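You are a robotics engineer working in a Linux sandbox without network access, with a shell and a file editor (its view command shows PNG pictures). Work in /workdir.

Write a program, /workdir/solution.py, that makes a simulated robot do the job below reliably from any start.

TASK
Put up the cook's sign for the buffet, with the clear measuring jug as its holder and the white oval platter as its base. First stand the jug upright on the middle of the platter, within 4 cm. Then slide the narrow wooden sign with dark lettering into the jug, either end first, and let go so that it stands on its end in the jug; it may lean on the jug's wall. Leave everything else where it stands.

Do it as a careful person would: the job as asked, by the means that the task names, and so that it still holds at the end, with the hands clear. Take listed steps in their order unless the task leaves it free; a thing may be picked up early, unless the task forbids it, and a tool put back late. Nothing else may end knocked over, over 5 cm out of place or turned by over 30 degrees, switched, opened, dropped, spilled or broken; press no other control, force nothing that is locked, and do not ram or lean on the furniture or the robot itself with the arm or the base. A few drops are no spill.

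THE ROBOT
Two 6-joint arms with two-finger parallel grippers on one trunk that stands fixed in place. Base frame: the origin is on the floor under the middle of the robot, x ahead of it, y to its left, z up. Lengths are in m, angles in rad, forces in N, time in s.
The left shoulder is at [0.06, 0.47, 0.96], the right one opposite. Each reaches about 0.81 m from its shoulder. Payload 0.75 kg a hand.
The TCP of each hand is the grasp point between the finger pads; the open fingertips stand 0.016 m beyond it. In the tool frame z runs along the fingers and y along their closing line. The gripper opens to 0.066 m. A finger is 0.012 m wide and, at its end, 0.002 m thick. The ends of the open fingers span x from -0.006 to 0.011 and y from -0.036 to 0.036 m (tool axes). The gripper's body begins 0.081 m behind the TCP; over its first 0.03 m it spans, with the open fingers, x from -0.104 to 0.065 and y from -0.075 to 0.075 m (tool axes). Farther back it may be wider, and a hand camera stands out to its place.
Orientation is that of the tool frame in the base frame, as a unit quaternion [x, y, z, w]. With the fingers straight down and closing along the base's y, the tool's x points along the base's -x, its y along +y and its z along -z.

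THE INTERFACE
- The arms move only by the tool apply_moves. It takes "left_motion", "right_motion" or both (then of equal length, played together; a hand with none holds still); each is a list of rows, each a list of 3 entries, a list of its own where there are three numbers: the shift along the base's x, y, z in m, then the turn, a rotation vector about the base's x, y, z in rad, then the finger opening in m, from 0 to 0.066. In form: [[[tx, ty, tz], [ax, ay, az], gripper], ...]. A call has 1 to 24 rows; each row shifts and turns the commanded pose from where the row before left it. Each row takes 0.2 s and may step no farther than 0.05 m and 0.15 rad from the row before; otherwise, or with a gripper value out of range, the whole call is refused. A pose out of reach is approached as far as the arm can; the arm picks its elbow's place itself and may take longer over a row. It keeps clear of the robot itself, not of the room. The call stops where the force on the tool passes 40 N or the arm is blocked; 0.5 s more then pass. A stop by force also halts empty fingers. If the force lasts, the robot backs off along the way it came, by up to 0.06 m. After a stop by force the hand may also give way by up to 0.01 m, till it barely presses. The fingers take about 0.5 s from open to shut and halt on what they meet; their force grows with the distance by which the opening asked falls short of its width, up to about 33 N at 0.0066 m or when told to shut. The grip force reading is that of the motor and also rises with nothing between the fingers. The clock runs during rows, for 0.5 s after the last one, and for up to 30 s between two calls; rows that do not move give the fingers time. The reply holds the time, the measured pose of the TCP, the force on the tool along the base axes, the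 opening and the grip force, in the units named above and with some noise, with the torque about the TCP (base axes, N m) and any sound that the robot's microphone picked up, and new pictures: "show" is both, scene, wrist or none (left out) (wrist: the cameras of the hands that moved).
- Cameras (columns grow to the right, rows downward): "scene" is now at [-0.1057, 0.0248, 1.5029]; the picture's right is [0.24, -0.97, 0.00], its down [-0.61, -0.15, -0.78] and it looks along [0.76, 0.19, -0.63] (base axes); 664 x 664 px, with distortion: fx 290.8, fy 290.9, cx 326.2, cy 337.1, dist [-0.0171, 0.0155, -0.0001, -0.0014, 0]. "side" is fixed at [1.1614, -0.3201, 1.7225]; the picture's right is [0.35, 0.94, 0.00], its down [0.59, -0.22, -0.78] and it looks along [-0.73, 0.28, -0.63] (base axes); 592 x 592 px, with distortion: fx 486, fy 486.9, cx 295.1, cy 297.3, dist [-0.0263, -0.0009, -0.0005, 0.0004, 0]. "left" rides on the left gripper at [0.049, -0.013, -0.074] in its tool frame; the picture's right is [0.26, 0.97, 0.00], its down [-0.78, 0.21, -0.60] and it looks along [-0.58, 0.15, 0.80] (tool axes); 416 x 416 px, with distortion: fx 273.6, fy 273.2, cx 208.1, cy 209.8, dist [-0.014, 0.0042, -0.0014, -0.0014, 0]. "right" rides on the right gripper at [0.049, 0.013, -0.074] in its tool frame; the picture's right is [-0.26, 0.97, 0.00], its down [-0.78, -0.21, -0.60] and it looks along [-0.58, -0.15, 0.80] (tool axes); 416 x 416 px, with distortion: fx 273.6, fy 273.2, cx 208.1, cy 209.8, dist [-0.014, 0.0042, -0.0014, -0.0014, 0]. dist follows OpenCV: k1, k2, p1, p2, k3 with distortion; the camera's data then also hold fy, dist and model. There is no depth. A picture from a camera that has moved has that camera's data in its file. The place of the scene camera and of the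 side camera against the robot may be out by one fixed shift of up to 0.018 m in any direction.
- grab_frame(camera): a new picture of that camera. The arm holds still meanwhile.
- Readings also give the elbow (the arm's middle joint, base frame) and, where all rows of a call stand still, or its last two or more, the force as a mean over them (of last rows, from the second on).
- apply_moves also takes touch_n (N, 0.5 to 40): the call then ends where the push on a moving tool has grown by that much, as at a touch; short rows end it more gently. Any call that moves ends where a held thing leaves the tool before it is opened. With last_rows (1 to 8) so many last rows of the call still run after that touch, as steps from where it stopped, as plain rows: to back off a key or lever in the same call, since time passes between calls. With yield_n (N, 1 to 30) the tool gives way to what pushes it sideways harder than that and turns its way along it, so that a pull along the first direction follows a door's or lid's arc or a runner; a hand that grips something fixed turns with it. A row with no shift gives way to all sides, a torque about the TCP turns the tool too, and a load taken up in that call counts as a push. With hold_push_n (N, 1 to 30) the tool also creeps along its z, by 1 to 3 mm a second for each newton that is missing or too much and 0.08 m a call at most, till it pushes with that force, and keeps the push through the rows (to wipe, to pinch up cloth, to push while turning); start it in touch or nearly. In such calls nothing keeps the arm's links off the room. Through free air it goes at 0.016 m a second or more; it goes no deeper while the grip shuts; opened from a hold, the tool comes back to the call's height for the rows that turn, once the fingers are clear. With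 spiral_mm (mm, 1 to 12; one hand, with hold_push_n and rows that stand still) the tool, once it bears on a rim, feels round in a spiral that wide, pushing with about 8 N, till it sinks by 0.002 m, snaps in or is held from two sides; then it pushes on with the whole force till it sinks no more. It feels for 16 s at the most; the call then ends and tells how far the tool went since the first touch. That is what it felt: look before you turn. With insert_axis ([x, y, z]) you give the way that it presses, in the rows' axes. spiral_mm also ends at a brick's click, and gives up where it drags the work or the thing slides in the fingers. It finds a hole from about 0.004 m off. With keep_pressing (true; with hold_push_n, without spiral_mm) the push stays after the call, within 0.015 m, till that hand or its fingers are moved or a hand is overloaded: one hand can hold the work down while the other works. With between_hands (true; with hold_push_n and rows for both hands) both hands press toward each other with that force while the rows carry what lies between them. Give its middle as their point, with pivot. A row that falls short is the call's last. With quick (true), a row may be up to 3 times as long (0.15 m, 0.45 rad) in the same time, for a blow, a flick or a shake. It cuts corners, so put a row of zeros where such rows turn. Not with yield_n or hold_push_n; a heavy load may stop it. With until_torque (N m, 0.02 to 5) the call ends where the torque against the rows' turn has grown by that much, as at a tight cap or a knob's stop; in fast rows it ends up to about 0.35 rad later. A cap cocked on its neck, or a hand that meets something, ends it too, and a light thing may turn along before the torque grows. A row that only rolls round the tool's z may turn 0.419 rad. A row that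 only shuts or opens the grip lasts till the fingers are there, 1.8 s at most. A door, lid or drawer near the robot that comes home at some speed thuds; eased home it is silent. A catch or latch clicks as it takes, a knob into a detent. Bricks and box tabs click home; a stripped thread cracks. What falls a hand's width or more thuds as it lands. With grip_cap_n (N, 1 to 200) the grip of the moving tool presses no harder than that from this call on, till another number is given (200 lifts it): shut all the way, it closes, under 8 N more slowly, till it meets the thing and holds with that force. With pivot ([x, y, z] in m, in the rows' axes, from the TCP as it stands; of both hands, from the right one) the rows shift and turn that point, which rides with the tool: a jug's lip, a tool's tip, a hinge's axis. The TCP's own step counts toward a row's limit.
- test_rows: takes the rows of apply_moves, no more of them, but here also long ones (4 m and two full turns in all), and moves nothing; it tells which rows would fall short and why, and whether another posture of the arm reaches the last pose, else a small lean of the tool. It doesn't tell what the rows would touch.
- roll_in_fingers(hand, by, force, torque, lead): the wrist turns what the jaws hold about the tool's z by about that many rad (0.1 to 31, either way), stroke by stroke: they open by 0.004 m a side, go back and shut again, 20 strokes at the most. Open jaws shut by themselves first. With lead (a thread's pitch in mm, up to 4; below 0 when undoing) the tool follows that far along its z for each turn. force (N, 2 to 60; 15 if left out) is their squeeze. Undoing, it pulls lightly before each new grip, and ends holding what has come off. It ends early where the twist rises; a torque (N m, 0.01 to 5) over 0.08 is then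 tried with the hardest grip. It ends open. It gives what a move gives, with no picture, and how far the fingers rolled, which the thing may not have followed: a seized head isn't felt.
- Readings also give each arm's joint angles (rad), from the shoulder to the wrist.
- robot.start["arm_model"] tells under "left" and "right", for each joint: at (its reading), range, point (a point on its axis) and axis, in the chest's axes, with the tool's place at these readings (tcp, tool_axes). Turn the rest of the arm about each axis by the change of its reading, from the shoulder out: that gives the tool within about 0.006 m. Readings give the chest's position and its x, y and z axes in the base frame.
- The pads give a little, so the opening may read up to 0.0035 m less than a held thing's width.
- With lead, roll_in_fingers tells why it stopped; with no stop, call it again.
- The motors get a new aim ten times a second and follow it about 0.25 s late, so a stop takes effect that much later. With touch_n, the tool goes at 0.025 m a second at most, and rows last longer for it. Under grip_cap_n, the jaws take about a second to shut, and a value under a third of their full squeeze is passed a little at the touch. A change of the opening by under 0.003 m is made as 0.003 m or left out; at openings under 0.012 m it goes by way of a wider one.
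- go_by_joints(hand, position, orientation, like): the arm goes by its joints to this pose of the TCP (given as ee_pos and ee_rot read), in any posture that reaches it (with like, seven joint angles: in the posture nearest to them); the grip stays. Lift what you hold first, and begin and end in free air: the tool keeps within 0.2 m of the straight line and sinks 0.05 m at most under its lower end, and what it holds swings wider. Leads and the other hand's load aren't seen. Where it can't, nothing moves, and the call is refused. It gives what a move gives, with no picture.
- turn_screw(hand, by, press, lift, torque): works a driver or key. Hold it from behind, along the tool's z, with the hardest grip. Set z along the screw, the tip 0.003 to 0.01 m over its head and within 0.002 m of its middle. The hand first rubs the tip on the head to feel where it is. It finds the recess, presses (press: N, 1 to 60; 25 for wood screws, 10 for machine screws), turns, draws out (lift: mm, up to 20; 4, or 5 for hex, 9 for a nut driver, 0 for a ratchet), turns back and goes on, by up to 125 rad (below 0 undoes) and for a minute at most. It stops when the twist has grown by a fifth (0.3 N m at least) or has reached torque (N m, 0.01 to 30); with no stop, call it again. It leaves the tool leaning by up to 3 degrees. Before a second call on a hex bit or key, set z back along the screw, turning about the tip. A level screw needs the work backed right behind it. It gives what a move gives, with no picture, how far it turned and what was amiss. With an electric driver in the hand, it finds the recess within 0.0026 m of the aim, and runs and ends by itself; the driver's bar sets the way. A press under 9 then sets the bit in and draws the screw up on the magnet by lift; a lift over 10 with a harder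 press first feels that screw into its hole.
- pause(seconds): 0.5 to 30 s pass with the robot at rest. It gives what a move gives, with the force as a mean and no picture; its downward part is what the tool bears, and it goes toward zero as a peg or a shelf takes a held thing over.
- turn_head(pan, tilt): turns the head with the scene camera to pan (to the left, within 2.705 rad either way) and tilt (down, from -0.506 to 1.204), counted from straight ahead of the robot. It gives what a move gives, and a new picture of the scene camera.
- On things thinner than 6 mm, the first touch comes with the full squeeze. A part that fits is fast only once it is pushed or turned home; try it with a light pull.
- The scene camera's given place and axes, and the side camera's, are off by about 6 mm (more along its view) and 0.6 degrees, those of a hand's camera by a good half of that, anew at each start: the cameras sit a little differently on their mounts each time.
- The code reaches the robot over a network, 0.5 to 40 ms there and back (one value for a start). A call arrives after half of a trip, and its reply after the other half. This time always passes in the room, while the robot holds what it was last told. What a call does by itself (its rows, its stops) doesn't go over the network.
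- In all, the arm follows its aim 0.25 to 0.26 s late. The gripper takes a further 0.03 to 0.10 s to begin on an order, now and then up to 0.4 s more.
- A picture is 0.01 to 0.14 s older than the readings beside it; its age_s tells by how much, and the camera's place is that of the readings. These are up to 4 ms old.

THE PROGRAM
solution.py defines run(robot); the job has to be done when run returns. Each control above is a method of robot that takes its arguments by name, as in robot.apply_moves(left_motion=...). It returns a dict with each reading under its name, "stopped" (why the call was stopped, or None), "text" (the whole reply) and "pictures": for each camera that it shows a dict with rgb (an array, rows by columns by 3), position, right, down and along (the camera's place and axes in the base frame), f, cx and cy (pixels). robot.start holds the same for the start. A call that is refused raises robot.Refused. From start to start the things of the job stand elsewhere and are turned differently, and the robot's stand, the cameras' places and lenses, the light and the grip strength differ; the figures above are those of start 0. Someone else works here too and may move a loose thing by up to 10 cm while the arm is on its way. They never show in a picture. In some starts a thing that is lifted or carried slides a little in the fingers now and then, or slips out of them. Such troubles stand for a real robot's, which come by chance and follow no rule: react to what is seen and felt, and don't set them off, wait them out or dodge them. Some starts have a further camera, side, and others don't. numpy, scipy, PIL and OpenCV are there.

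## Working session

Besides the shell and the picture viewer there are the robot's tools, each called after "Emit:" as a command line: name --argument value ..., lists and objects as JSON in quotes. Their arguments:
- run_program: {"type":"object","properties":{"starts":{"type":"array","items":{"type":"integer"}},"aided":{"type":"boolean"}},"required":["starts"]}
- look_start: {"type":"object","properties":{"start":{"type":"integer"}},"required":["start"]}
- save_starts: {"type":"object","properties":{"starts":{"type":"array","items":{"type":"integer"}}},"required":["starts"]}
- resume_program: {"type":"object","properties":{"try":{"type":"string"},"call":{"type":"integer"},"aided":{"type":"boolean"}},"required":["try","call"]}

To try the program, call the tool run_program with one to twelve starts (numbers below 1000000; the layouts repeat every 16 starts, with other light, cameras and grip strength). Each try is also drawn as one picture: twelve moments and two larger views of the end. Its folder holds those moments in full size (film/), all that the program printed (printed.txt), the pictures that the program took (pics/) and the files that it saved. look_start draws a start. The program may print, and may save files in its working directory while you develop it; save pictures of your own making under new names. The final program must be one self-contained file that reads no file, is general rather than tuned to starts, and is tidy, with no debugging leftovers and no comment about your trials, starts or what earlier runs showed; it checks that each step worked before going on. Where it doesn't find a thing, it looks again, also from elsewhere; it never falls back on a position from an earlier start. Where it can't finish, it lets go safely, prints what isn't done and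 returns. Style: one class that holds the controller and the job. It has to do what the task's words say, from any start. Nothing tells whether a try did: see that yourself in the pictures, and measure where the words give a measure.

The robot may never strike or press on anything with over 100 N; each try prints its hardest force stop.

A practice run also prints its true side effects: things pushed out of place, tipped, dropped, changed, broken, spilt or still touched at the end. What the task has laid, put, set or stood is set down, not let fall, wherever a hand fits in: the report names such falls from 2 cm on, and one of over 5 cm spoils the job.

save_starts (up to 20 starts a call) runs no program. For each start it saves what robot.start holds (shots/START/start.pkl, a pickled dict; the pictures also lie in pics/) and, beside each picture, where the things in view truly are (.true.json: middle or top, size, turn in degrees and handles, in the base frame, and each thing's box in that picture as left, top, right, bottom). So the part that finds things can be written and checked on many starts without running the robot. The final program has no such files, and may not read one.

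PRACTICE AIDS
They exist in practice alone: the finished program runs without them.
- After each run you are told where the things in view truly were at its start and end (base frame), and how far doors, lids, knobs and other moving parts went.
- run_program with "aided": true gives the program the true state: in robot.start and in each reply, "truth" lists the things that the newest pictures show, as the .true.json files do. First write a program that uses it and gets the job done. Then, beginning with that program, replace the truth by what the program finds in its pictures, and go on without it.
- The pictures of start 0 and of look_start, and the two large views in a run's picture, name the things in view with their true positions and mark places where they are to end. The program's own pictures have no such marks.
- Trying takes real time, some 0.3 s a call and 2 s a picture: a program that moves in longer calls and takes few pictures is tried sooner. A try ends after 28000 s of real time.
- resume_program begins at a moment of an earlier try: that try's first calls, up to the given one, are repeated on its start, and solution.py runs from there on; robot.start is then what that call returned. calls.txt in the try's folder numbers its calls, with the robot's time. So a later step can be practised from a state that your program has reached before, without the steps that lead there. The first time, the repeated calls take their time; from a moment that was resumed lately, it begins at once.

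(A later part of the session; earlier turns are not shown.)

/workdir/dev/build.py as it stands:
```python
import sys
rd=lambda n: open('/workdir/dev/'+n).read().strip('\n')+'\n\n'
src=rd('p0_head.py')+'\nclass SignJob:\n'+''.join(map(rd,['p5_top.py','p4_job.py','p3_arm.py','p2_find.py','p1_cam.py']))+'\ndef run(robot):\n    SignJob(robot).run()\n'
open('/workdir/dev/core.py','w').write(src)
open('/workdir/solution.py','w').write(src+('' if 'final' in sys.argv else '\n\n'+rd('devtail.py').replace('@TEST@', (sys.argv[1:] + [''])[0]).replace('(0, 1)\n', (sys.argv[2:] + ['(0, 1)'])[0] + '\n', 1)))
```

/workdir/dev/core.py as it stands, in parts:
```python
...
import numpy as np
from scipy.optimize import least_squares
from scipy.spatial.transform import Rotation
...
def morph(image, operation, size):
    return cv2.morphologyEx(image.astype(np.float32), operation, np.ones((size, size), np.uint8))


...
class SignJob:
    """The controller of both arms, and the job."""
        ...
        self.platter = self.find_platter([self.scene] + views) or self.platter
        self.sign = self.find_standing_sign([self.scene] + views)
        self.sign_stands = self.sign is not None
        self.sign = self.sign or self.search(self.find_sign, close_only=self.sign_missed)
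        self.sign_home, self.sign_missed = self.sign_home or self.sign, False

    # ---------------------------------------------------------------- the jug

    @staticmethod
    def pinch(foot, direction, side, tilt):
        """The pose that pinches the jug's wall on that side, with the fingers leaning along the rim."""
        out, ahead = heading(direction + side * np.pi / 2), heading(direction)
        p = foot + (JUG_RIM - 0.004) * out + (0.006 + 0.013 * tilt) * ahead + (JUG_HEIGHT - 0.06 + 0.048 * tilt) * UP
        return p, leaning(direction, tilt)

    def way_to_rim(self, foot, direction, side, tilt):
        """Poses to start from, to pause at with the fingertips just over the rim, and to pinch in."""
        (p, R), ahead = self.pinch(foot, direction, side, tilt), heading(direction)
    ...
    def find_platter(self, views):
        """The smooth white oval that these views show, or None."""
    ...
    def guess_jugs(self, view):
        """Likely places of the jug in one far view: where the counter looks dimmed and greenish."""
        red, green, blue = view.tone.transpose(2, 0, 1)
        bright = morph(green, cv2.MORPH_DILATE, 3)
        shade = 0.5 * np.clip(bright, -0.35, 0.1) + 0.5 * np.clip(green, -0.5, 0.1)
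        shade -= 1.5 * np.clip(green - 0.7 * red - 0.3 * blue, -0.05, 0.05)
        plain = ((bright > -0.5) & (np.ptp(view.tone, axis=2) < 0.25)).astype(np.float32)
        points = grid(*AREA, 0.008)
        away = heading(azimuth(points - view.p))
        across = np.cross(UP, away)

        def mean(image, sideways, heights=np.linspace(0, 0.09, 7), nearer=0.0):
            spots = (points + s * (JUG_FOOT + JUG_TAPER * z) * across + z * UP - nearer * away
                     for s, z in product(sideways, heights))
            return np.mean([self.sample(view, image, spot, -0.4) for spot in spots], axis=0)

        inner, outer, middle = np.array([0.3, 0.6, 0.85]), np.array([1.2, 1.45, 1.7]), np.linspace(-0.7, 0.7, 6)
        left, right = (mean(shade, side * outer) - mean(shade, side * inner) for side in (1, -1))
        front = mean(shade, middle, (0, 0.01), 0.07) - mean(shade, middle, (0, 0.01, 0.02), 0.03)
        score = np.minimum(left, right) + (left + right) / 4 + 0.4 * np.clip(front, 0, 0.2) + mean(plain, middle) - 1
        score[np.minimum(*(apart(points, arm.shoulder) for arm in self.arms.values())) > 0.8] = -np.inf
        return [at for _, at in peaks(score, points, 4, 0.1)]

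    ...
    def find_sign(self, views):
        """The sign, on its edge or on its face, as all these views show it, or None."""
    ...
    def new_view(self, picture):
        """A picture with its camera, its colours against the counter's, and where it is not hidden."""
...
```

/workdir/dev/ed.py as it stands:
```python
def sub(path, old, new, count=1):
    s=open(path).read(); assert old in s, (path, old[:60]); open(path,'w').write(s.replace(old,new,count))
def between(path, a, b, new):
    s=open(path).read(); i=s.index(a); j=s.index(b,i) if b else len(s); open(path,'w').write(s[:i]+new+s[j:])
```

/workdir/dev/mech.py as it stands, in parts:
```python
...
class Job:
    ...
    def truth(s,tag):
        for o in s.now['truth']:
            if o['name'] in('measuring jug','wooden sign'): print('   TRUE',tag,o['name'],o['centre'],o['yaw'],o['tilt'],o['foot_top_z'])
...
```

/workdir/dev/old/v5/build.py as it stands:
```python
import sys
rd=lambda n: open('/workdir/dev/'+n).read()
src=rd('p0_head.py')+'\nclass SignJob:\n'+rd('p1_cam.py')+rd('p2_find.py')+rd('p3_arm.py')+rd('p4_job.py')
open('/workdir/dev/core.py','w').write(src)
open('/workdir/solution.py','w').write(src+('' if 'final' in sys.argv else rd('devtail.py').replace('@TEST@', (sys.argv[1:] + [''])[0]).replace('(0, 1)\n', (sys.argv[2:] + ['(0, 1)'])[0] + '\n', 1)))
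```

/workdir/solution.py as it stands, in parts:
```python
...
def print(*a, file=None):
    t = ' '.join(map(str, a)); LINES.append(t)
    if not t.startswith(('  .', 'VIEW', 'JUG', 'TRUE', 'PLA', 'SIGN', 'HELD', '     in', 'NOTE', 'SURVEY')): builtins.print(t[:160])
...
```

```bash
cd /workdir/dev; cat > e50.py <<'E'
from ed import *
between('p1_cam.py','        red, green, blue = view.tone.transpose(2, 0, 1)\n        olive = (green','    @staticmethod\n    def project','''        view.olive, view.clear = self.sort_pixels(view.tone)
        return view

    @staticmethod
    def sort_pixels(tone):
        """Masks of the sign's olive colour, and of what is not hidden by dark things, lettering or glare on it."""
        red, green, blue = tone.transpose(2, 0, 1)
        hue = (red - green < 0.42 * (green - blue)) & (red - green > -0.04) & (green > -2.3)
        olive, tinted = (morph(morph(mask, cv2.MORPH_CLOSE, 3), cv2.MORPH_OPEN, 3)
                         for mask in (hue & (green - blue > 0.2) & (green < -0.03), hue & (green - blue > 0.07)))
        dark = morph(morph((tone.max(axis=2) < -0.6) & (olive == 0), cv2.MORPH_OPEN, 7), cv2.MORPH_DILATE, 3)
        lettered = morph((green < -0.4) & (green - blue > 0.07) & (red - green < 0.1), cv2.MORPH_OPEN, 3)
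        patches = ndimage.label(ndimage.binary_fill_holes(tinted))[0]
        olive_share = np.bincount(patches.ravel(), olive.ravel()) / np.maximum(np.bincount(patches.ravel()), 1)
        glare = morph((olive_share[patches] > 0.25) & (olive == 0), cv2.MORPH_OPEN, 5)
        return olive, 1 - np.max([dark, lettered, glare], axis=0) * (1 - olive)

''')
sub('p0_head.py','from scipy.optimize','from scipy import ndimage\nfrom scipy.optimize')
E
python3 e50.py; cp core.py old/v7/core_v7.py 2>/dev/null; python3 - <<'E'
import subprocess
E
cp /workdir/solution.py /tmp/sol_dev_backup.py; python3 build.py final
cat > t44.py <<'E'
# compare old and new sign fits on logged hand pictures
import sys,pickle,glob,numpy as np,importlib.util,time
np.set_printoptions(precision=3,suppress=True,linewidth=200)
def load(p,n):
    s=importlib.util.spec_from_file_location(n,p); m=importlib.util.module_from_spec(s); s.loader.exec_module(m); return m
old,new=load('/workdir/dev/old/v7/core_v7.py','o'),load('/workdir/dev/core.py','n')
for run in sys.argv[1:]:
    log=pickle.load(open(run+'/log.pkl','rb'))
    mp=[e[2]['map'] for e in log if e[0]=='view'][-1]
    out=[];truth=None;n=0
    js=[]
    for m in (old,new):
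        j=m.SignJob.__new__(m.SignJob); j.platter=j.jug=j.sign=j.sign_home=None
        j.map=j.scene=j.new_view(log[0][2]['pictures']['scene']); j.map.p,j.map.R=mp; j.platter=j.find_platter([j.scene]); js.append(j)
    tot=ch=0
    for i,e in enumerate(log):
        if e[0]=='grab_frame':
            for o in e[2].get('truth') or []:
                if o['name']=='wooden sign': truth=o
            cam=e[1]['camera']; pic=e[2]['pictures'][cam]
            vs=[j.new_view(pic) for j in js]
            assert (vs[0].olive==vs[1].olive).all()
            pose=mp if cam=='scene' else (log[i+1][2]['p'],log[i+1][2]['R'])
            tot+=1
            d=(vs[0].clear!=vs[1].clear).sum()
            if d<30 or truth is None: continue
            ch+=1
            r=[]
            for j,v in zip(js,vs):
                v.p,v.R=pose; f=j.find_sign([v]); r.append(f and f"{f.score:.2f} {((f.at-truth['centre'])*1000).round()}")
            if r[0]!=r[1]: print(run[-12:],i,cam,d,'z',truth['centre'][2],'tilt',truth['tilt'],r,flush=True)
    print(run,'pictures',tot,'changed',ch)
E
ls old/v7; grep -c sort_pixels old/v7/core_v7.py; nproc; for r in ../runs/037_*; do python3 t44.py $r > /tmp/t44_$(basename $r).txt 2>&1 & done; wait; cat /tmp/t44_037*
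```

```text
core_v7.py
devtail.py
p0_head.py
p1_cam.py
p2_find.py
p3_arm.py
p4_job.py
p5_top.py
0
2
037_start146 65 scene 1597 z 0.932 tilt 0 ['0.94 [ 6. -2.  0.]', '0.94 [ 6. -3.  0.]']
037_start146 77 scene 978 z 0.932 tilt 0 ['0.93 [ 6. -3.  0.]', '0.94 [ 6. -3.  0.]']
037_start146 117 scene 1001 z 0.932 tilt 0 ['0.93 [ 6. -3.  0.]', '0.94 [ 6. -3.  0.]']
037_start146 151 scene 1470 z 0.932 tilt 0 ['0.93 [ 6. -3.  0.]', '0.94 [ 6. -3.  0.]']
037_start146 185 scene 1319 z 0.978 tilt 1 ['0.89 [ 48.  12. -45.]', '0.90 [ 48.  12. -45.]']
037_start146 200 left 380 z 0.94 tilt 97 ['0.82 [ 10.   6. -13.]', '0.85 [ 11.   5. -13.]']
037_start146 203 left 121 z 0.94 tilt 97 ['0.84 [ 12.   8. -13.]', '0.87 [ 12.   7. -13.]']
037_start146 208 left 2957 z 0.94 tilt 97 [None, '0.91 [ 12.   0. -13.]']
037_start146 217 left 305 z 0.94 tilt 97 ['0.80 [  9.   9. -14.]', '0.82 [ 10.   5. -13.]']
037_start146 220 left 142 z 0.94 tilt 97 ['0.83 [ 10.   9. -13.]', '0.86 [ 10.   8. -13.]']
037_start146 225 left 438 z 0.94 tilt 97 ['0.88 [ 16.   1. -14.]', '0.93 [ 14.   0. -13.]']
037_start146 228 left 1099 z 0.94 tilt 97 [None, '0.72 [ 16.   2. -14.]']
037_start146 237 left 349 z 0.94 tilt 97 ['0.79 [ 11.   9. -20.]', '0.82 [ 10.   6. -13.]']
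037_start146 240 left 130 z 0.94 tilt 97 ['0.84 [ 11.   7. -13.]', '0.86 [ 12.   6. -13.]']
037_start146 245 left 396 z 0.94 tilt 97 ['0.88 [ 15.   1. -14.]', '0.93 [ 14.   0. -13.]']
037_start146 248 left 1147 z 0.94 tilt 97 [None, '0.73 [ 16.   1. -14.]']
037_start146 257 left 365 z 0.94 tilt 97 ['0.81 [  9.   7. -14.]', '0.84 [ 11.   4. -13.]']
037_start146 260 left 163 z 0.94 tilt 97 ['0.84 [ 12.   7. -13.]', '0.86 [ 12.   7. -13.]']
037_start146 265 left 409 z 0.94 tilt 97 ['0.87 [ 15.   1. -14.]', '0.92 [ 14.   0. -13.]']
037_start146 268 left 1067 z 0.94 tilt 97 [None, '0.74 [ 15.   2. -14.]']
../runs/037_start146 pictures 60 changed 38
037_start148 228 left 451 z 1.171 tilt 95 [None, '0.70 [ 290.  363. -251.]']
../runs/037_start148 pictures 59 changed 26
037_start149 6 right 371 z 0.932 tilt 0 ['0.78 [ 9.  6. -0.]', '0.95 [-2.  1.  0.]']
037_start149 9 right 373 z 0.932 tilt 0 ['0.78 [8. 7. 0.]', '0.95 [-3.  3.  0.]']
037_start149 41 left 258 z 0.932 tilt 0 ['0.91 [-4.  3.  0.]', '0.98 [-4.  3.  0.]']
037_start149 174 left 88 z 0.932 tilt 0 ['0.95 [-2.  1. -0.]', '0.96 [-2.  1. -0.]']
037_start149 219 left 461 z 1.169 tilt 90 [None, '0.69 [ 357.  343. -249.]']
037_start149 237 left 60 z 1.005 tilt 90 ['0.73 [  27.  -41. -112.]', '0.75 [  26.  -40. -107.]']
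../runs/037_start149 pictures 57 changed 30
037_start152 135 left 353 z 0.932 tilt 0 ['0.94 [ 2. -8.  0.]', '0.96 [ 2. -8. -0.]']
037_start152 139 left 277 z 0.932 tilt 0 ['0.94 [ 3. -9. -1.]', '0.95 [ 3. -8. -1.]']
037_start152 192 scene 229 z 1.171 tilt 90 [None, '0.69 [ 250.  490. -244.]']
037_start152 200 scene 231 z 1.005 tilt 90 [None, '0.71 [249. 488. -83.]']
../runs/037_start152 pictures 48 changed 23
037_start153 138 left 2389 z 0.969 tilt 1 ['0.80 [ 28. -30. -48.]', '0.80 [ 30. -29. -47.]']
037_start153 169 left 730 z 0.932 tilt 0 [None, '0.95 [-1.  1.  0.]']
037_start153 172 left 1288 z 0.932 tilt 0 [None, '0.97 [ 1. -0.  0.]']
../runs/037_start153 pictures 58 changed 40
037_start157 28 right 231 z 0.932 tilt 0 ['0.90 [ 5. -1.  0.]', '0.92 [ 5. -0.  0.]']
037_start157 168 left 1205 z 0.955 tilt 13 ['0.92 [  4.  -8. -16.]', '0.95 [  4.  -7. -16.]']
037_start157 182 scene 263 z 0.998 tilt 10 ['0.72 [355. 476. -81.]', '0.74 [345. 467. -75.]']
037_start157 192 scene 251 z 1.172 tilt 89 ['0.68 [ 254.  531. -254.]', '0.70 [ 244.  521. -248.]']
037_start157 195 scene 211 z 1.173 tilt 90 ['0.72 [ 253.  530. -256.]', '0.74 [ 243.  521. -250.]']
037_start157 205 scene 374 z 1.005 tilt 90 ['0.71 [176.  49. -85.]', '0.72 [175.  48. -84.]']
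037_start157 211 left 474 z 1.005 tilt 90 ['0.72 [ 52. -28. -85.]', '0.88 [  48.  -21. -109.]']
../runs/037_start157 pictures 46 changed 27
037_start158 197 left 1046 z 0.92 tilt 90 ['0.84 [ 5. 11.  0.]', '0.96 [ 4. -1.  1.]']
037_start158 213 left 601 z 0.92 tilt 90 ['0.80 [ 2.  0. -1.]', '0.93 [ 2. -1. -1.]']
037_start158 216 left 905 z 0.92 tilt 90 ['0.79 [ 3.  4. -1.]', '0.96 [ 2. -0. -0.]']
037_start158 221 left 1072 z 0.92 tilt 90 ['0.83 [ 8. 40.  0.]', '0.88 [ 6. 24.  0.]']
037_start158 226 left 8393 z 0.92 tilt 90 [None, '0.92 [ -6.  -9. -20.]']
037_start158 235 left 596 z 0.92 tilt 90 ['0.80 [ 2.  1. -1.]', '0.93 [ 2. -1. -1.]']
037_start158 238 left 911 z 0.92 tilt 90 ['0.78 [ 3.  3. -1.]', '0.94 [ 2. -0. -1.]']
037_start158 249 left 1087 z 0.92 tilt 90 ['0.85 [ 9. 43.  0.]', '0.91 [ 7. 25.  1.]']
037_start158 254 left 3641 z 0.92 tilt 90 [None, '0.90 [  9. -24. -21.]']
037_start158 263 left 620 z 0.92 tilt 90 ['0.80 [ 2.  1. -1.]', '0.93 [ 2. -0. -1.]']
037_start158 266 left 940 z 0.92 tilt 90 ['0.78 [ 3.  3. -1.]', '0.95 [ 2.  1. -1.]']
037_start158 277 left 1073 z 0.92 tilt 90 ['0.82 [ 7. 36.  0.]', '0.88 [ 6. 18.  0.]']
037_start158 282 left 3608 z 0.92 tilt 90 [None, '0.91 [  8. -24. -22.]']
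037_start158 291 left 629 z 0.92 tilt 90 ['0.79 [ 2.  1. -1.]', '0.93 [ 2.  0. -1.]']
037_start158 294 left 936 z 0.92 tilt 90 ['0.78 [ 2.  3. -2.]', '0.95 [ 2. -0. -0.]']
037_start158 305 left 1080 z 0.92 tilt 90 ['0.82 [ 8. 38.  0.]', '0.88 [ 6. 22.  0.]']
037_start158 310 left 3534 z 0.92 tilt 90 [None, '0.90 [  9. -23. -22.]']
../runs/037_start158 pictures 72 changed 42
037_start159 51 left 551 z 0.932 tilt 0 ['0.84 [ 4. -3. -0.]', '0.96 [ 4. -3.  0.]']
037_start159 76 left 326 z 0.932 tilt 0 ['0.88 [ 7. -0.  0.]', '0.96 [ 4. -1.  0.]']
037_start159 155 left 410 z 0.92 tilt 90 ['0.81 [ 3. -2. -1.]', '0.91 [ 2. -2. -1.]']
037_start159 163 left 710 z 0.92 tilt 90 ['0.87 [ 4.  2. -0.]', '0.96 [ 3. -2.  1.]']
037_start159 170 left 763 z 0.92 tilt 90 ['0.91 [ 3. -4.  0.]', '0.99 [ 3. -4.  0.]']
037_start159 174 left 587 z 0.92 tilt 90 ['0.94 [ 4. -3.  1.]', '0.99 [ 4. -3.  1.]']
037_start159 185 scene 1773 z 1.17 tilt 90 ['0.70 [ 318.  472. -253.]', '0.72 [ 300.  450. -242.]']
037_start159 189 scene 1649 z 1.171 tilt 90 ['0.71 [ 199.  459. -253.]', '0.72 [ 184.  435. -243.]']
037_start159 192 scene 1553 z 1.171 tilt 90 ['0.69 [ 200.  454. -254.]', '0.70 [ 183.  434. -243.]']
037_start159 202 scene 1680 z 1.005 tilt 90 [None, '0.68 [198. 417. -85.]']
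../runs/037_start159 pictures 49 changed 34
```

```bash
cd /workdir/dev; python3 build.py sign "(14, 44)"; awk 'length>120' core.py | wc -l
```

```text
0
```

Emit:
run_program --starts '[146,158,160,161,162,163,164,165]' --aided true

```text
start 146: the program ran to its end; ended at 229 s after 161 calls; force stops 0; side effects: none; picture: runs/038_start146/film.png
truly, at the start (base frame, m): measuring jug middle [0.535, -0.098, 0.982], turned -111.0 degrees; serving platter middle [0.52, 0.22, 0.924], turned -90.0 degrees; wooden sign middle [0.294, 0.249, 0.932], turned -118.0 degrees; dial middle [0.57, -0.51, 0.958], turned to 0.0 degrees (shut 0.0, open 355.0); kitchen timer middle [0.57, -0.51, 0.927], turned -105.0 degrees; sauce bowl middle [0.59, -0.3, 0.933], turned -90.0 degrees; sauce spoon middle [0.61, -0.4, 0.919], turned 3.0 degrees; green tomato slice middle [0.6, 0.659, 0.92], turned 98.0 degrees; pan unit drawer middle [0.506, 0.37, 0.786], slid to 0.0 (shut 0.0, open 0.495)
truly, at the end (base frame, m): measuring jug middle [0.522, 0.208, 0.989], turned -64.0 degrees; serving platter middle [0.52, 0.22, 0.924], turned -90.0 degrees; wooden sign middle [0.373, 0.299, 0.995], turned -76.0 degrees; dial middle [0.57, -0.51, 0.958], turned to 0.0 degrees (shut 0.0, open 355.0); kitchen timer middle [0.57, -0.51, 0.927], turned -105.0 degrees; sauce bowl middle [0.59, -0.3, 0.933], turned -90.0 degrees; green tomato slice middle [0.6, 0.659, 0.92], turned 98.0 degrees; sauce spoon middle [0.61, -0.4, 0.919], turned 3.0 degrees; pan unit drawer middle [0.506, 0.37, 0.786], slid to 0.0 (shut 0.0, open 0.495)
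truly, parts that move: dial turns from 0 (shut) to 355 (open) degrees: 0 at the start, 0 to 0 on the way, 0 at the end; pan unit drawer slides from 0 (shut) to 495 (open) mm: 0 at the start, 0 to 0 on the way, 0 at the end; ketchup bottle flip lid turns from 0 (shut) to 150 (open) degrees: -0 at the start, -0 to -0 on the way, -0 at the end; top linen unit drawer slides from 0 (shut) to 495 (open) mm: 0 at the start, 0 to 0 on the way, 0 at the end; tongs lock ring slides from 0 (shut) to 13 (open) mm: -0 at the start, -0 to -0 on the way, -0 at the end; heat dial turns from 0 (shut) to 220 (open) degrees: 40 at the start, 40 to 40 on the way, 40 at the end; second linen unit drawer slides from 0 (shut) to 495 (open) mm: 0 at the start, 0 to 0 on the way, 0 at the end
CHOSE right [0.4  0.02 0.91] 31
CHOSE left [0.524 0.216 0.916] 27
INJECT at row 38 [0.413 0.308 1.113]
Trouble: the sign slipped out of the left hand
Trouble: the sign is not where it was seen
Trouble: the sign is not where it was seen
Trouble: the sign is not where it was seen
Trouble: the sign is not where it was seen
Not done: the sign does not stand in the jug
cpu 56.959835242000004

start 158: the program ran to its end; ended at 660 s after 433 calls; force stops 1, the hardest at 41 N; side effects: measuring jug tipped; picture: runs/038_start158/film.png
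truly, at the start (base frame, m): measuring jug middle [0.458, -0.131, 0.982], turned -175.0 degrees; serving platter middle [0.57, 0.17, 0.924], turned -90.0 degrees; wooden sign middle [0.373, 0.195, 0.932], turned -104.0 degrees; dial middle [0.62, -0.56, 0.958], turned to 0.0 degrees (shut 0.0, open 355.0); kitchen timer middle [0.62, -0.56, 0.927], turned -105.0 degrees; sauce bowl middle [0.64, -0.35, 0.933], turned -90.0 degrees; green tomato slice middle [0.65, 0.609, 0.92], turned 98.0 degrees
truly, at the end (base frame, m): measuring jug middle [0.632, 0.121, 0.975], turned -123.0 degrees; serving platter middle [0.569, 0.169, 0.924], turned -89.0 degrees; wooden sign middle [0.554, 0.184, 0.939], turned -127.0 degrees; dial middle [0.62, -0.56, 0.958], turned to 0.0 degrees (shut 0.0, open 355.0); kitchen timer middle [0.62, -0.56, 0.927], turned -105.0 degrees; sauce bowl middle [0.64, -0.35, 0.933], turned -90.0 degrees; green tomato slice middle [0.65, 0.609, 0.92], turned 98.0 degrees
truly, parts that move: dial turns from 0 (shut) to 355 (open) degrees: 0 at the start, 0 to 0 on the way, 0 at the end; top linen unit drawer slides from 0 (shut) to 495 (open) mm: 0 at the start, 0 to 0 on the way, 0 at the end; ketchup bottle flip lid turns from 0 (shut) to 150 (open) degrees: -0 at the start, -0 to -0 on the way, -0 at the end; tongs lock ring slides from 0 (shut) to 13 (open) mm: -0 at the start, -0 to -0 on the way, -0 at the end; second linen unit drawer slides from 0 (shut) to 495 (open) mm: 0 at the start, 0 to 0 on the way, 0 at the end; pan unit drawer slides from 0 (shut) to 495 (open) mm: 0 at the start, 0 to 0 on the way, 0 at the end; heat dial turns from 0 (shut) to 220 (open) degrees: 40 at the start, 40 to 40 on the way, 40 at the end
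CHOSE right [ 0.36 -0.01  0.91] 27
CHOSE left [0.572 0.168 0.916] 27
INJECT at row 41 [0.472 0.267 1.116]
Trouble: the sign slipped out of the left hand
PUSH
CHOSE left [0.568 0.168 0.916] 35
Trouble: no upright jug was found
CHOSE left [0.572 0.168 0.916] 27
Trouble: stopped in row 3 (left hand): the force on the tool passed its limit at 41 N (the readings are from after the stop); the commanded pose is now the meas
Trouble: no upright jug was found
Trouble: no upright jug was found
Trouble: no upright jug was found
Trouble: no upright jug was found
Not done: the jug is not on the middle of the platter; the sign does not stand in the jug
cpu 208.01827932999998

start 160: the program ran to its end; ended at 239 s after 167 calls; force stops 0; side effects: none; picture: runs/038_start160/film.png
truly, at the start (base frame, m): measuring jug middle [0.527, -0.018, 0.982], turned -97.0 degrees; serving platter middle [0.62, 0.32, 0.924], turned -90.0 degrees; wooden sign middle [0.429, 0.228, 0.932], turned 113.0 degrees; dial middle [0.67, -0.41, 0.958], turned to 0.0 degrees (shut 0.0, open 355.0); kitchen timer middle [0.67, -0.41, 0.927], turned -105.0 degrees
truly, at the end (base frame, m): measuring jug middle [0.627, 0.31, 0.989], turned -44.0 degrees; serving platter middle [0.62, 0.32, 0.924], turned -90.0 degrees; wooden sign middle [0.616, 0.321, 1.005], turned -46.0 degrees; dial middle [0.67, -0.41, 0.958], turned to 0.0 degrees (shut 0.0, open 355.0); kitchen timer middle [0.67, -0.41, 0.927], turned -105.0 degrees
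truly, parts that move: dial turns from 0 (shut) to 355 (open) degrees: 0 at the start, 0 to 0 on the way, 0 at the end; ketchup bottle flip lid turns from 0 (shut) to 150 (open) degrees: -0 at the start, -0 to -0 on the way, -0 at the end; top linen unit drawer slides from 0 (shut) to 495 (open) mm: 0 at the start, 0 to 0 on the way, 0 at the end; tongs lock ring slides from 0 (shut) to 13 (open) mm: -0 at the start, -0 to -0 on the way, -0 at the end; pan unit drawer slides from 0 (shut) to 495 (open) mm: 0 at the start, 0 to 0 on the way, 0 at the end; second linen unit drawer slides from 0 (shut) to 495 (open) mm: 0 at the start, 0 to 0 on the way, 0 at the end; heat dial turns from 0 (shut) to 220 (open) degrees: 40 at the start, 40 to 40 on the way, 40 at the end
CHOSE right [0.4  0.02 0.91] 40
Trouble: the jug is no longer where it was
CHOSE right [0.4  0.02 0.91] 27
CHOSE left [0.616 0.324 0.916] 27
INJECT at row 37 [0.463 0.371 1.104]
Trouble: the sign slipped out of the left hand
Done.
cpu 52.432415655

start 161: the program ran to its end; ended at 191 s after 132 calls; force stops 0; side effects: none; picture: runs/038_start161/film.png
truly, at the start (base frame, m): measuring jug middle [0.429, 0.027, 0.982], turned -16.0 degrees; serving platter middle [0.62, 0.32, 0.924], turned -90.0 degrees; wooden sign middle [0.389, 0.325, 0.932], turned 110.0 degrees; dial middle [0.67, -0.41, 0.958], turned to 0.0 degrees (shut 0.0, open 355.0); kitchen timer middle [0.67, -0.41, 0.927], turned -105.0 degrees
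truly, at the end (base frame, m): measuring jug middle [0.63, 0.324, 0.989], turned 29.0 degrees; serving platter middle [0.62, 0.322, 0.924], turned -88.0 degrees; wooden sign middle [0.617, 0.317, 1.005], turned 39.0 degrees; dial middle [0.67, -0.41, 0.958], turned to 0.0 degrees (shut 0.0, open 355.0); kitchen timer middle [0.67, -0.41, 0.927], turned -105.0 degrees
truly, parts that move: dial turns from 0 (shut) to 355 (open) degrees: 0 at the start, 0 to 0 on the way, 0 at the end; top linen unit drawer slides from 0 (shut) to 495 (open) mm: 0 at the start, 0 to 0 on the way, 0 at the end; tongs lock ring slides from 0 (shut) to 13 (open) mm: -0 at the start, -0 to -0 on the way, -0 at the end; pan unit drawer slides from 0 (shut) to 495 (open) mm: 0 at the start, 0 to 0 on the way, 0 at the end; heat dial turns from 0 (shut) to 220 (open) degrees: 40 at the start, 40 to 40 on the way, 40 at the end
CHOSE left [0.616 0.324 0.916] 27
INJECT at row 18 [0.427 0.401 1.021]
Trouble: the sign slipped out of the left hand
LAY BACK
Done.
cpu 49.99207715

start 162: the program ran to its end; ended at 267 s after 172 calls; force stops 0; side effects: none; picture: runs/038_start162/film.png
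truly, at the start (base frame, m): measuring jug middle [0.535, -0.098, 0.982], turned -111.0 degrees; serving platter middle [0.52, 0.22, 0.924], turned -90.0 degrees; wooden sign middle [0.294, 0.249, 0.932], turned -118.0 degrees; dial middle [0.57, -0.51, 0.958], turned to 0.0 degrees (shut 0.0, open 355.0); kitchen timer middle [0.57, -0.51, 0.927], turned -105.0 degrees; sauce bowl middle [0.59, -0.3, 0.933], turned -90.0 degrees; sauce spoon middle [0.61, -0.4, 0.919], turned 3.0 degrees; green tomato slice middle [0.6, 0.659, 0.92], turned 98.0 degrees; pan unit drawer middle [0.506, 0.37, 0.786], slid to 0.0 (shut 0.0, open 0.495)
truly, at the end (base frame, m): measuring jug middle [0.525, 0.207, 0.989], turned -63.0 degrees; serving platter middle [0.52, 0.22, 0.924], turned -90.0 degrees; wooden sign middle [0.518, 0.222, 1.005], turned -88.0 degrees; dial middle [0.57, -0.51, 0.958], turned to 0.0 degrees (shut 0.0, open 355.0); kitchen timer middle [0.57, -0.51, 0.927], turned -105.0 degrees; sauce bowl middle [0.59, -0.3, 0.933], turned -90.0 degrees; sauce spoon middle [0.61, -0.4, 0.919], turned 3.0 degrees; green tomato slice middle [0.6, 0.659, 0.92], turned 98.0 degrees; pan unit drawer middle [0.506, 0.37, 0.786], slid to 0.0 (shut 0.0, open 0.495)
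truly, parts that move: dial turns from 0 (shut) to 355 (open) degrees: 0 at the start, 0 to 0 on the way, 0 at the end; pan unit drawer slides from 0 (shut) to 495 (open) mm: 0 at the start, 0 to 0 on the way, 0 at the end; ketchup bottle flip lid turns from 0 (shut) to 150 (open) degrees: -0 at the start, -0 to -0 on the way, -0 at the end; top linen unit drawer slides from 0 (shut) to 495 (open) mm: 0 at the start, 0 to 0 on the way, 0 at the end; tongs lock ring slides from 0 (shut) to 13 (open) mm: -0 at the start, -0 to -0 on the way, -0 at the end; heat dial turns from 0 (shut) to 220 (open) degrees: 40 at the start, 40 to 40 on the way, 40 at the end
CHOSE right [0.4  0.02 0.91] 31
Trouble: the jug is no longer where it was
CHOSE right [0.4  0.02 0.91] 31
CHOSE left [0.524 0.22  0.916] 27
INJECT at row 29 [0.399 0.324 1.085]
Trouble: the sign slipped out of the left hand
Done.
cpu 68.13763573

start 163: the program ran to its end; ended at 198 s after 140 calls; force stops 0; side effects: none; picture: runs/038_start163/film.png
truly, at the start (base frame, m): measuring jug middle [0.47, -0.159, 0.982], turned -131.0 degrees; serving platter middle [0.68, 0.285, 0.924], turned -86.0 degrees; wooden sign middle [0.448, 0.137, 0.932], turned 93.0 degrees
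truly, at the end (base frame, m): measuring jug middle [0.667, 0.265, 0.989], turned -73.0 degrees; serving platter middle [0.68, 0.285, 0.924], turned -86.0 degrees; wooden sign middle [0.663, 0.278, 1.005], turned -72.0 degrees
truly, parts that move: dial turns from 0 (shut) to 355 (open) degrees: 0 at the start, 0 to 0 on the way, 0 at the end; top linen unit drawer slides from 0 (shut) to 495 (open) mm: 0 at the start, 0 to 0 on the way, 0 at the end; second linen unit drawer slides from 0 (shut) to 495 (open) mm: 0 at the start, 0 to 0 on the way, 0 at the end; tongs lock ring slides from 0 (shut) to 13 (open) mm: -0 at the start, -0 to -0 on the way, -0 at the end; pan unit drawer slides from 0 (shut) to 495 (open) mm: 0 at the start, 0 to 0 on the way, 0 at the end; heat dial turns from 0 (shut) to 220 (open) degrees: 40 at the start, 40 to 40 on the way, 40 at the end
CHOSE right [ 0.46 -0.04  0.91] 27
CHOSE left [0.66  0.279 0.916] 35
LAY BACK
INJECT at row 15 [0.504 0.241 1.001]
Trouble: the sign slipped out of the left hand
Done.
cpu 42.424474377

start 164: the program ran to its end; ended at 250 s after 176 calls; force stops 0; side effects: none; picture: runs/038_start164/film.png
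truly, at the start (base frame, m): measuring jug middle [0.55, -0.008, 0.982], turned 66.0 degrees; serving platter middle [0.551, 0.352, 0.924], turned 100.0 degrees; wooden sign middle [0.359, 0.186, 0.932], turned 89.0 degrees; dial middle [0.62, -0.46, 0.958], turned to 0.0 degrees (shut 0.0, open 355.0); kitchen timer middle [0.62, -0.46, 0.927], turned -105.0 degrees
truly, at the end (base frame, m): measuring jug middle [0.553, 0.346, 0.989], turned 103.0 degrees; serving platter middle [0.551, 0.352, 0.924], turned 99.0 degrees; wooden sign middle [0.553, 0.332, 1.005], turned -97.0 degrees; dial middle [0.62, -0.46, 0.958], turned to 0.0 degrees (shut 0.0, open 355.0); kitchen timer middle [0.62, -0.46, 0.927], turned -105.0 degrees
truly, parts that move: dial turns from 0 (shut) to 355 (open) degrees: 0 at the start, 0 to 0 on the way, 0 at the end; ketchup bottle flip lid turns from 0 (shut) to 150 (open) degrees: -0 at the start, -0 to -0 on the way, -0 at the end; top linen unit drawer slides from 0 (shut) to 495 (open) mm: 0 at the start, 0 to 0 on the way, 0 at the end; tongs lock ring slides from 0 (shut) to 13 (open) mm: -0 at the start, -0 to -0 on the way, -0 at the end; heat dial turns from 0 (shut) to 220 (open) degrees: 40 at the start, 40 to 40 on the way, 40 at the end; second linen unit drawer slides from 0 (shut) to 495 (open) mm: 0 at the start, 0 to 0 on the way, 0 at the end; pan unit drawer slides from 0 (shut) to 495 (open) mm: 0 at the start, 0 to 0 on the way, 0 at the end
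CHOSE right [ 0.36 -0.01  0.91] 40
CHOSE left [0.556 0.348 0.916] 27
INJECT at row 22 [0.409 0.327 1.045]
Trouble: the sign slipped out of the left hand
LAY BACK
Trouble: the sign slipped out of the left hand
Done.
cpu 57.949746272999995

start 165: the program ran to its end; ended at 202 s after 140 calls; force stops 0; side effects: none; picture: runs/038_start165/film.png
truly, at the start (base frame, m): measuring jug middle [0.406, -0.117, 0.982], turned -117.0 degrees; serving platter middle [0.578, 0.336, 0.924], turned 97.0 degrees; wooden sign middle [0.358, 0.196, 0.932], turned -62.0 degrees; dial middle [0.62, -0.46, 0.958], turned to 0.0 degrees (shut 0.0, open 355.0); kitchen timer middle [0.62, -0.46, 0.927], turned -105.0 degrees
truly, at the end (base frame, m): measuring jug middle [0.587, 0.325, 0.989], turned -62.0 degrees; serving platter middle [0.578, 0.336, 0.924], turned 97.0 degrees; wooden sign middle [0.582, 0.339, 1.005], turned 127.0 degrees; dial middle [0.62, -0.46, 0.958], turned to 0.0 degrees (shut 0.0, open 355.0); kitchen timer middle [0.62, -0.46, 0.927], turned -105.0 degrees
truly, parts that move: dial turns from 0 (shut) to 355 (open) degrees: 0 at the start, 0 to 0 on the way, 0 at the end; top linen unit drawer slides from 0 (shut) to 495 (open) mm: 0 at the start, 0 to 0 on the way, 0 at the end; tongs lock ring slides from 0 (shut) to 13 (open) mm: -0 at the start, -0 to -0 on the way, -0 at the end; second linen unit drawer slides from 0 (shut) to 495 (open) mm: 0 at the start, 0 to 0 on the way, 0 at the end; pan unit drawer slides from 0 (shut) to 495 (open) mm: 0 at the start, 0 to 0 on the way, 0 at the end; heat dial turns from 0 (shut) to 220 (open) degrees: 40 at the start, 40 to 40 on the way, 40 at the end
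CHOSE right [ 0.35 -0.02  0.91] 27
CHOSE left [0.58  0.34  0.916] 27
INJECT at row 41 [0.436 0.364 1.107]
Trouble: the sign slipped out of the left hand
Done.
cpu 41.998563579
```

```bash
cd /workdir; grep -v "^  \. \|^VIEW\|^JUG view\|^PLATTER" runs/038_start158/full.txt | cut -c1-230 | sed -n '/INJECT at/,$p' | head -70
```

```text
INJECT at row 41 [0.472 0.267 1.116]
Trouble: the sign slipped out of the left hand
TRUE before fingers 97 0.0 0.0657  jug [0.575, 0.166, 0.989] yaw=-153.0 tilt=0 z=0.916 sign [0.568, 0.244, 0.946] yaw=-148.0 tilt=5 z=0.916
TRUE fingers 0.045->0.0447 98 0.0447 0.0657  jug [0.575, 0.166, 0.989] yaw=-153.0 tilt=0 z=0.916 sign [0.568, 0.244, 0.946] yaw=-148.0 tilt=5 z=0.916
TRUE before fingers 101 0.0447 0.0657  jug [0.575, 0.166, 0.989] yaw=-153.0 tilt=0 z=0.916 sign [0.568, 0.244, 0.946] yaw=-148.0 tilt=5 z=0.916
TRUE fingers 0.066->0.0657 102 0.0657 0.0657  jug [0.575, 0.166, 0.989] yaw=-153.0 tilt=0 z=0.916 sign [0.568, 0.244, 0.946] yaw=-148.0 tilt=5 z=0.916
SIGN [103] at=[0.584 0.244 0.939] d=[-0.854 -0.517 -0.06 ] up=[-0.06   0.138  0.989] ov=[0.89] err=[15.7 -0.4 -7.1] yaw=-148.0 tilt=5
SURVEY left [0.586 0.172] [106, 108] [0.588 0.171] yaw=207 err=[-0.7 -2.2] 0
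SIGN standing [103, 106, 108] None None
SIGN [103] at=[0.584 0.244 0.939] d=[-0.854 -0.517 -0.06 ] up=[-0.06   0.138  0.989] ov=[0.89] err=[15.7 -0.4 -7.1] yaw=-148.0 tilt=5
NOTE look offset=0.016 stands=False t=154.3
SIGN [103, 110] at=[0.572 0.24  0.947] d=[-0.85  -0.524 -0.051] up=[-0.051  0.154  0.987] ov=[0.88 0.91] err=[ 4.5 -4.2  1.3] yaw=-148.0 tilt=5
PLAN grip None
PLAN grip None
PUSH
TRUE before push 110 0.0657 0.0657  jug [0.575, 0.166, 0.989] yaw=-153.0 tilt=0 z=0.916 sign [0.568, 0.244, 0.946] yaw=-148.0 tilt=5 z=0.916
TRUE before fingers 110 0.0657 0.0657  jug [0.575, 0.166, 0.989] yaw=-153.0 tilt=0 z=0.916 sign [0.568, 0.244, 0.946] yaw=-148.0 tilt=5 z=0.916
TRUE fingers 0.000->0.0 111 0.0 0.0657  jug [0.575, 0.166, 0.989] yaw=-153.0 tilt=0 z=0.916 sign [0.568, 0.244, 0.946] yaw=-148.0 tilt=5 z=0.916
TRUE after push 122 0.0 0.0657  jug [0.586, 0.133, 0.989] yaw=-140.0 tilt=0 z=0.916 sign [0.552, 0.184, 0.939] yaw=-127.0 tilt=3 z=0.916
TRUE before fingers 124 0.0 0.0657  jug [0.586, 0.133, 0.989] yaw=-140.0 tilt=0 z=0.916 sign [0.552, 0.184, 0.939] yaw=-127.0 tilt=3 z=0.916
TRUE fingers 0.066->0.0657 125 0.0657 0.0657  jug [0.586, 0.133, 0.989] yaw=-140.0 tilt=0 z=0.916 sign [0.552, 0.184, 0.939] yaw=-127.0 tilt=3 z=0.916
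SIGN [126] at=[0.556 0.181 0.938] d=[ 0.624  0.781 -0.01 ] up=[-0.01  -0.002  1.   ] ov=[0.86] err=[ 3.7 -3.  -0.9] yaw=-127.0 tilt=3
SURVEY left [0.588 0.171] [129, 131] [0.601 0.139] yaw=219 err=[ 3.2 -3.3] -1
SIGN standing [126, 129, 131] None None
SIGN [126] at=[0.556 0.181 0.938] d=[ 0.624  0.781 -0.01 ] up=[-0.01  -0.002  1.   ] ov=[0.86] err=[ 3.7 -3.  -0.9] yaw=-127.0 tilt=3
NOTE look offset=0.044 stands=False t=189.5
PLAN jug left [0.568 0.168 0.916] cost=2.21 tilt=35 aside=0.80 side=1 askew=25
CHOSE left [0.568 0.168 0.916] 35
NOTE stayed?
TRUE before fingers 137 0.0657 0.0657  jug [0.586, 0.133, 0.989] yaw=-140.0 tilt=0 z=0.916 sign [0.552, 0.184, 0.939] yaw=-127.0 tilt=3 z=0.916
TRUE fingers 0.000->0.0084 138 0.0084 0.0657  jug [0.589, 0.136, 0.991] yaw=-136.0 tilt=1 z=0.917 sign [0.552, 0.185, 0.939] yaw=-127.0 tilt=4 z=0.916
TRUE carried 141 0.0075 0.0657  jug [0.566, 0.169, 1.072] yaw=-149.0 tilt=6 z=0.989 sign [0.553, 0.184, 0.939] yaw=-127.0 tilt=0 z=0.916
TRUE before set_down 144 0.0075 0.0657  jug [0.566, 0.173, 1.038] yaw=-148.0 tilt=8 z=0.953 sign [0.553, 0.184, 0.939] yaw=-127.0 tilt=0 z=0.916
TRUE before fingers 145 0.0075 0.0657  jug [0.566, 0.174, 1.038] yaw=-148.0 tilt=8 z=0.952 sign [0.553, 0.184, 0.939] yaw=-127.0 tilt=0 z=0.916
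TRUE fingers 0.045->0.0444 146 0.0444 0.0657  jug [0.573, 0.179, 1.034] yaw=-133.0 tilt=1 z=0.96 sign [0.553, 0.184, 0.939] yaw=-127.0 tilt=0 z=0.916
TRUE before fingers 149 0.0444 0.0657  jug [0.556, 0.186, 1.034] yaw=-107.0 tilt=0 z=0.961 sign [0.553, 0.184, 0.939] yaw=-127.0 tilt=0 z=0.916
TRUE fingers 0.066->0.0654 150 0.0654 0.0657  jug [0.556, 0.186, 1.034] yaw=-107.0 tilt=0 z=0.961 sign [0.553, 0.184, 0.939] yaw=-127.0 tilt=0 z=0.916
SIGN [151] at=[0.555 0.18  0.938] d=[-0.619 -0.785  0.013] up=[0.013 0.002 1.   ] ov=[0.82] err=[ 1.7 -3.7 -1. ] yaw=-127.0 tilt=0
SURVEY left [0.575 0.171] [154, 156, 158, 160] None None
SURVEY left [0.576 0.204] [162, 164, 166, 168] None None
SURVEY left [0.368 0.092] [170, 172, 174, 176] None None
SURVEY left [ 0.512 -0.004] [178, 180, 182, 184] None None
SURVEY right [ 0.832 -0.356] [189, 191, 195] None None
Trouble: no upright jug was found
TRUE before fingers 195 0.0654 0.0657  jug [0.556, 0.186, 1.034] yaw=-107.0 tilt=0 z=0.961 sign [0.553, 0.184, 0.939] yaw=-127.0 tilt=0 z=0.916
TRUE fingers 0.066->0.0657 196 0.0654 0.0657  jug [0.556, 0.186, 1.034] yaw=-107.0 tilt=0 z=0.961 sign [0.553, 0.184, 0.939] yaw=-127.0 tilt=0 z=0.916
SIGN [200] at=[0.555 0.18  0.938] d=[-0.618 -0.786  0.013] up=[0.013 0.002 1.   ] ov=[0.83] err=[ 1.7 -3.7 -1. ] yaw=-127.0 tilt=0
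SURVEY left [0.6   0.212] [203, 205, 207, 209] None None
SURVEY left [0.512 0.164] [211, 213, 215, 217, 221, 226] [0.582 0.199] yaw=48 err=[21.4 -1.1] 155
SIGN standing [200, 211, 213, 215, 217, 221, 226] None None
SIGN [200] at=[0.555 0.18  0.938] d=[-0.618 -0.786  0.013] up=[0.013 0.002 1.   ] ov=[0.83] err=[ 1.7 -3.7 -1. ] yaw=-127.0 tilt=0
NOTE look offset=0.047 stands=False t=336.1
PLAN jug left [0.572 0.168 0.916] cost=1.11 tilt=27 aside=0.90 side=1 askew=24
CHOSE left [0.572 0.168 0.916] 27
NOTE stayed?
Trouble: stopped in row 3 (left hand): the force on the tool passed its limit at 41 N (the readings are from after the stop); the commanded pose is now the measured one
TRUE before fingers 233 0.0654 0.0657  jug [0.564, 0.185, 1.035] yaw=-108.0 tilt=4 z=0.956 sign [0.554, 0.184, 0.939] yaw=-127.0 tilt=0 z=0.916
TRUE fingers 0.066->0.0654 234 0.0654 0.0657  jug [0.564, 0.185, 1.035] yaw=-108.0 tilt=4 z=0.956 sign [0.554, 0.184, 0.939] yaw=-127.0 tilt=0 z=0.916
SIGN [238] at=[0.557 0.181 0.938] d=[ 0.621  0.784 -0.008] up=[-0.008 -0.002  1.   ] ov=[0.91] err=[ 3.5 -3.  -0.8] yaw=-127.0 tilt=0
SURVEY left [0.582 0.199] [241, 243, 245, 247] None None
SURVEY right [ 0.384 -0.452] [252, 254, 256, 258] None None
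SURVEY left [0.368 0.092] [263, 265, 267, 269] None None
SURVEY right [ 0.832 -0.356] [274, 276, 280] None None
SURVEY left [ 0.512 -0.004] [285, 287, 289, 291] None None
Trouble: no upright jug was found
TRUE before fingers 291 0.0654 0.0657  jug [0.632, 0.121, 0.975] yaw=-123.0 tilt=74 z=0.863 sign [0.554, 0.184, 0.939] yaw=-127.0 tilt=0 z=0.916
TRUE fingers 0.066->0.0654 292 0.0654 0.0657  jug [0.632, 0.121, 0.975] yaw=-123.0 tilt=74 z=0.863 sign [0.554, 0.184, 0.939] yaw=-127.0 tilt=0 z=0.916
SIGN [296] at=[0.558 0.181 0.938] d=[ 0.621  0.784 -0.008] up=[-0.008 -0.002  1.   ] ov=[0.92] err=[ 3.6 -2.9 -0.8] yaw=-127.0 tilt=0
SURVEY right [ 0.384 -0.452] [299, 301, 303, 305] None None
SURVEY left [0.368 0.092] [310, 312, 314, 316] None None
```

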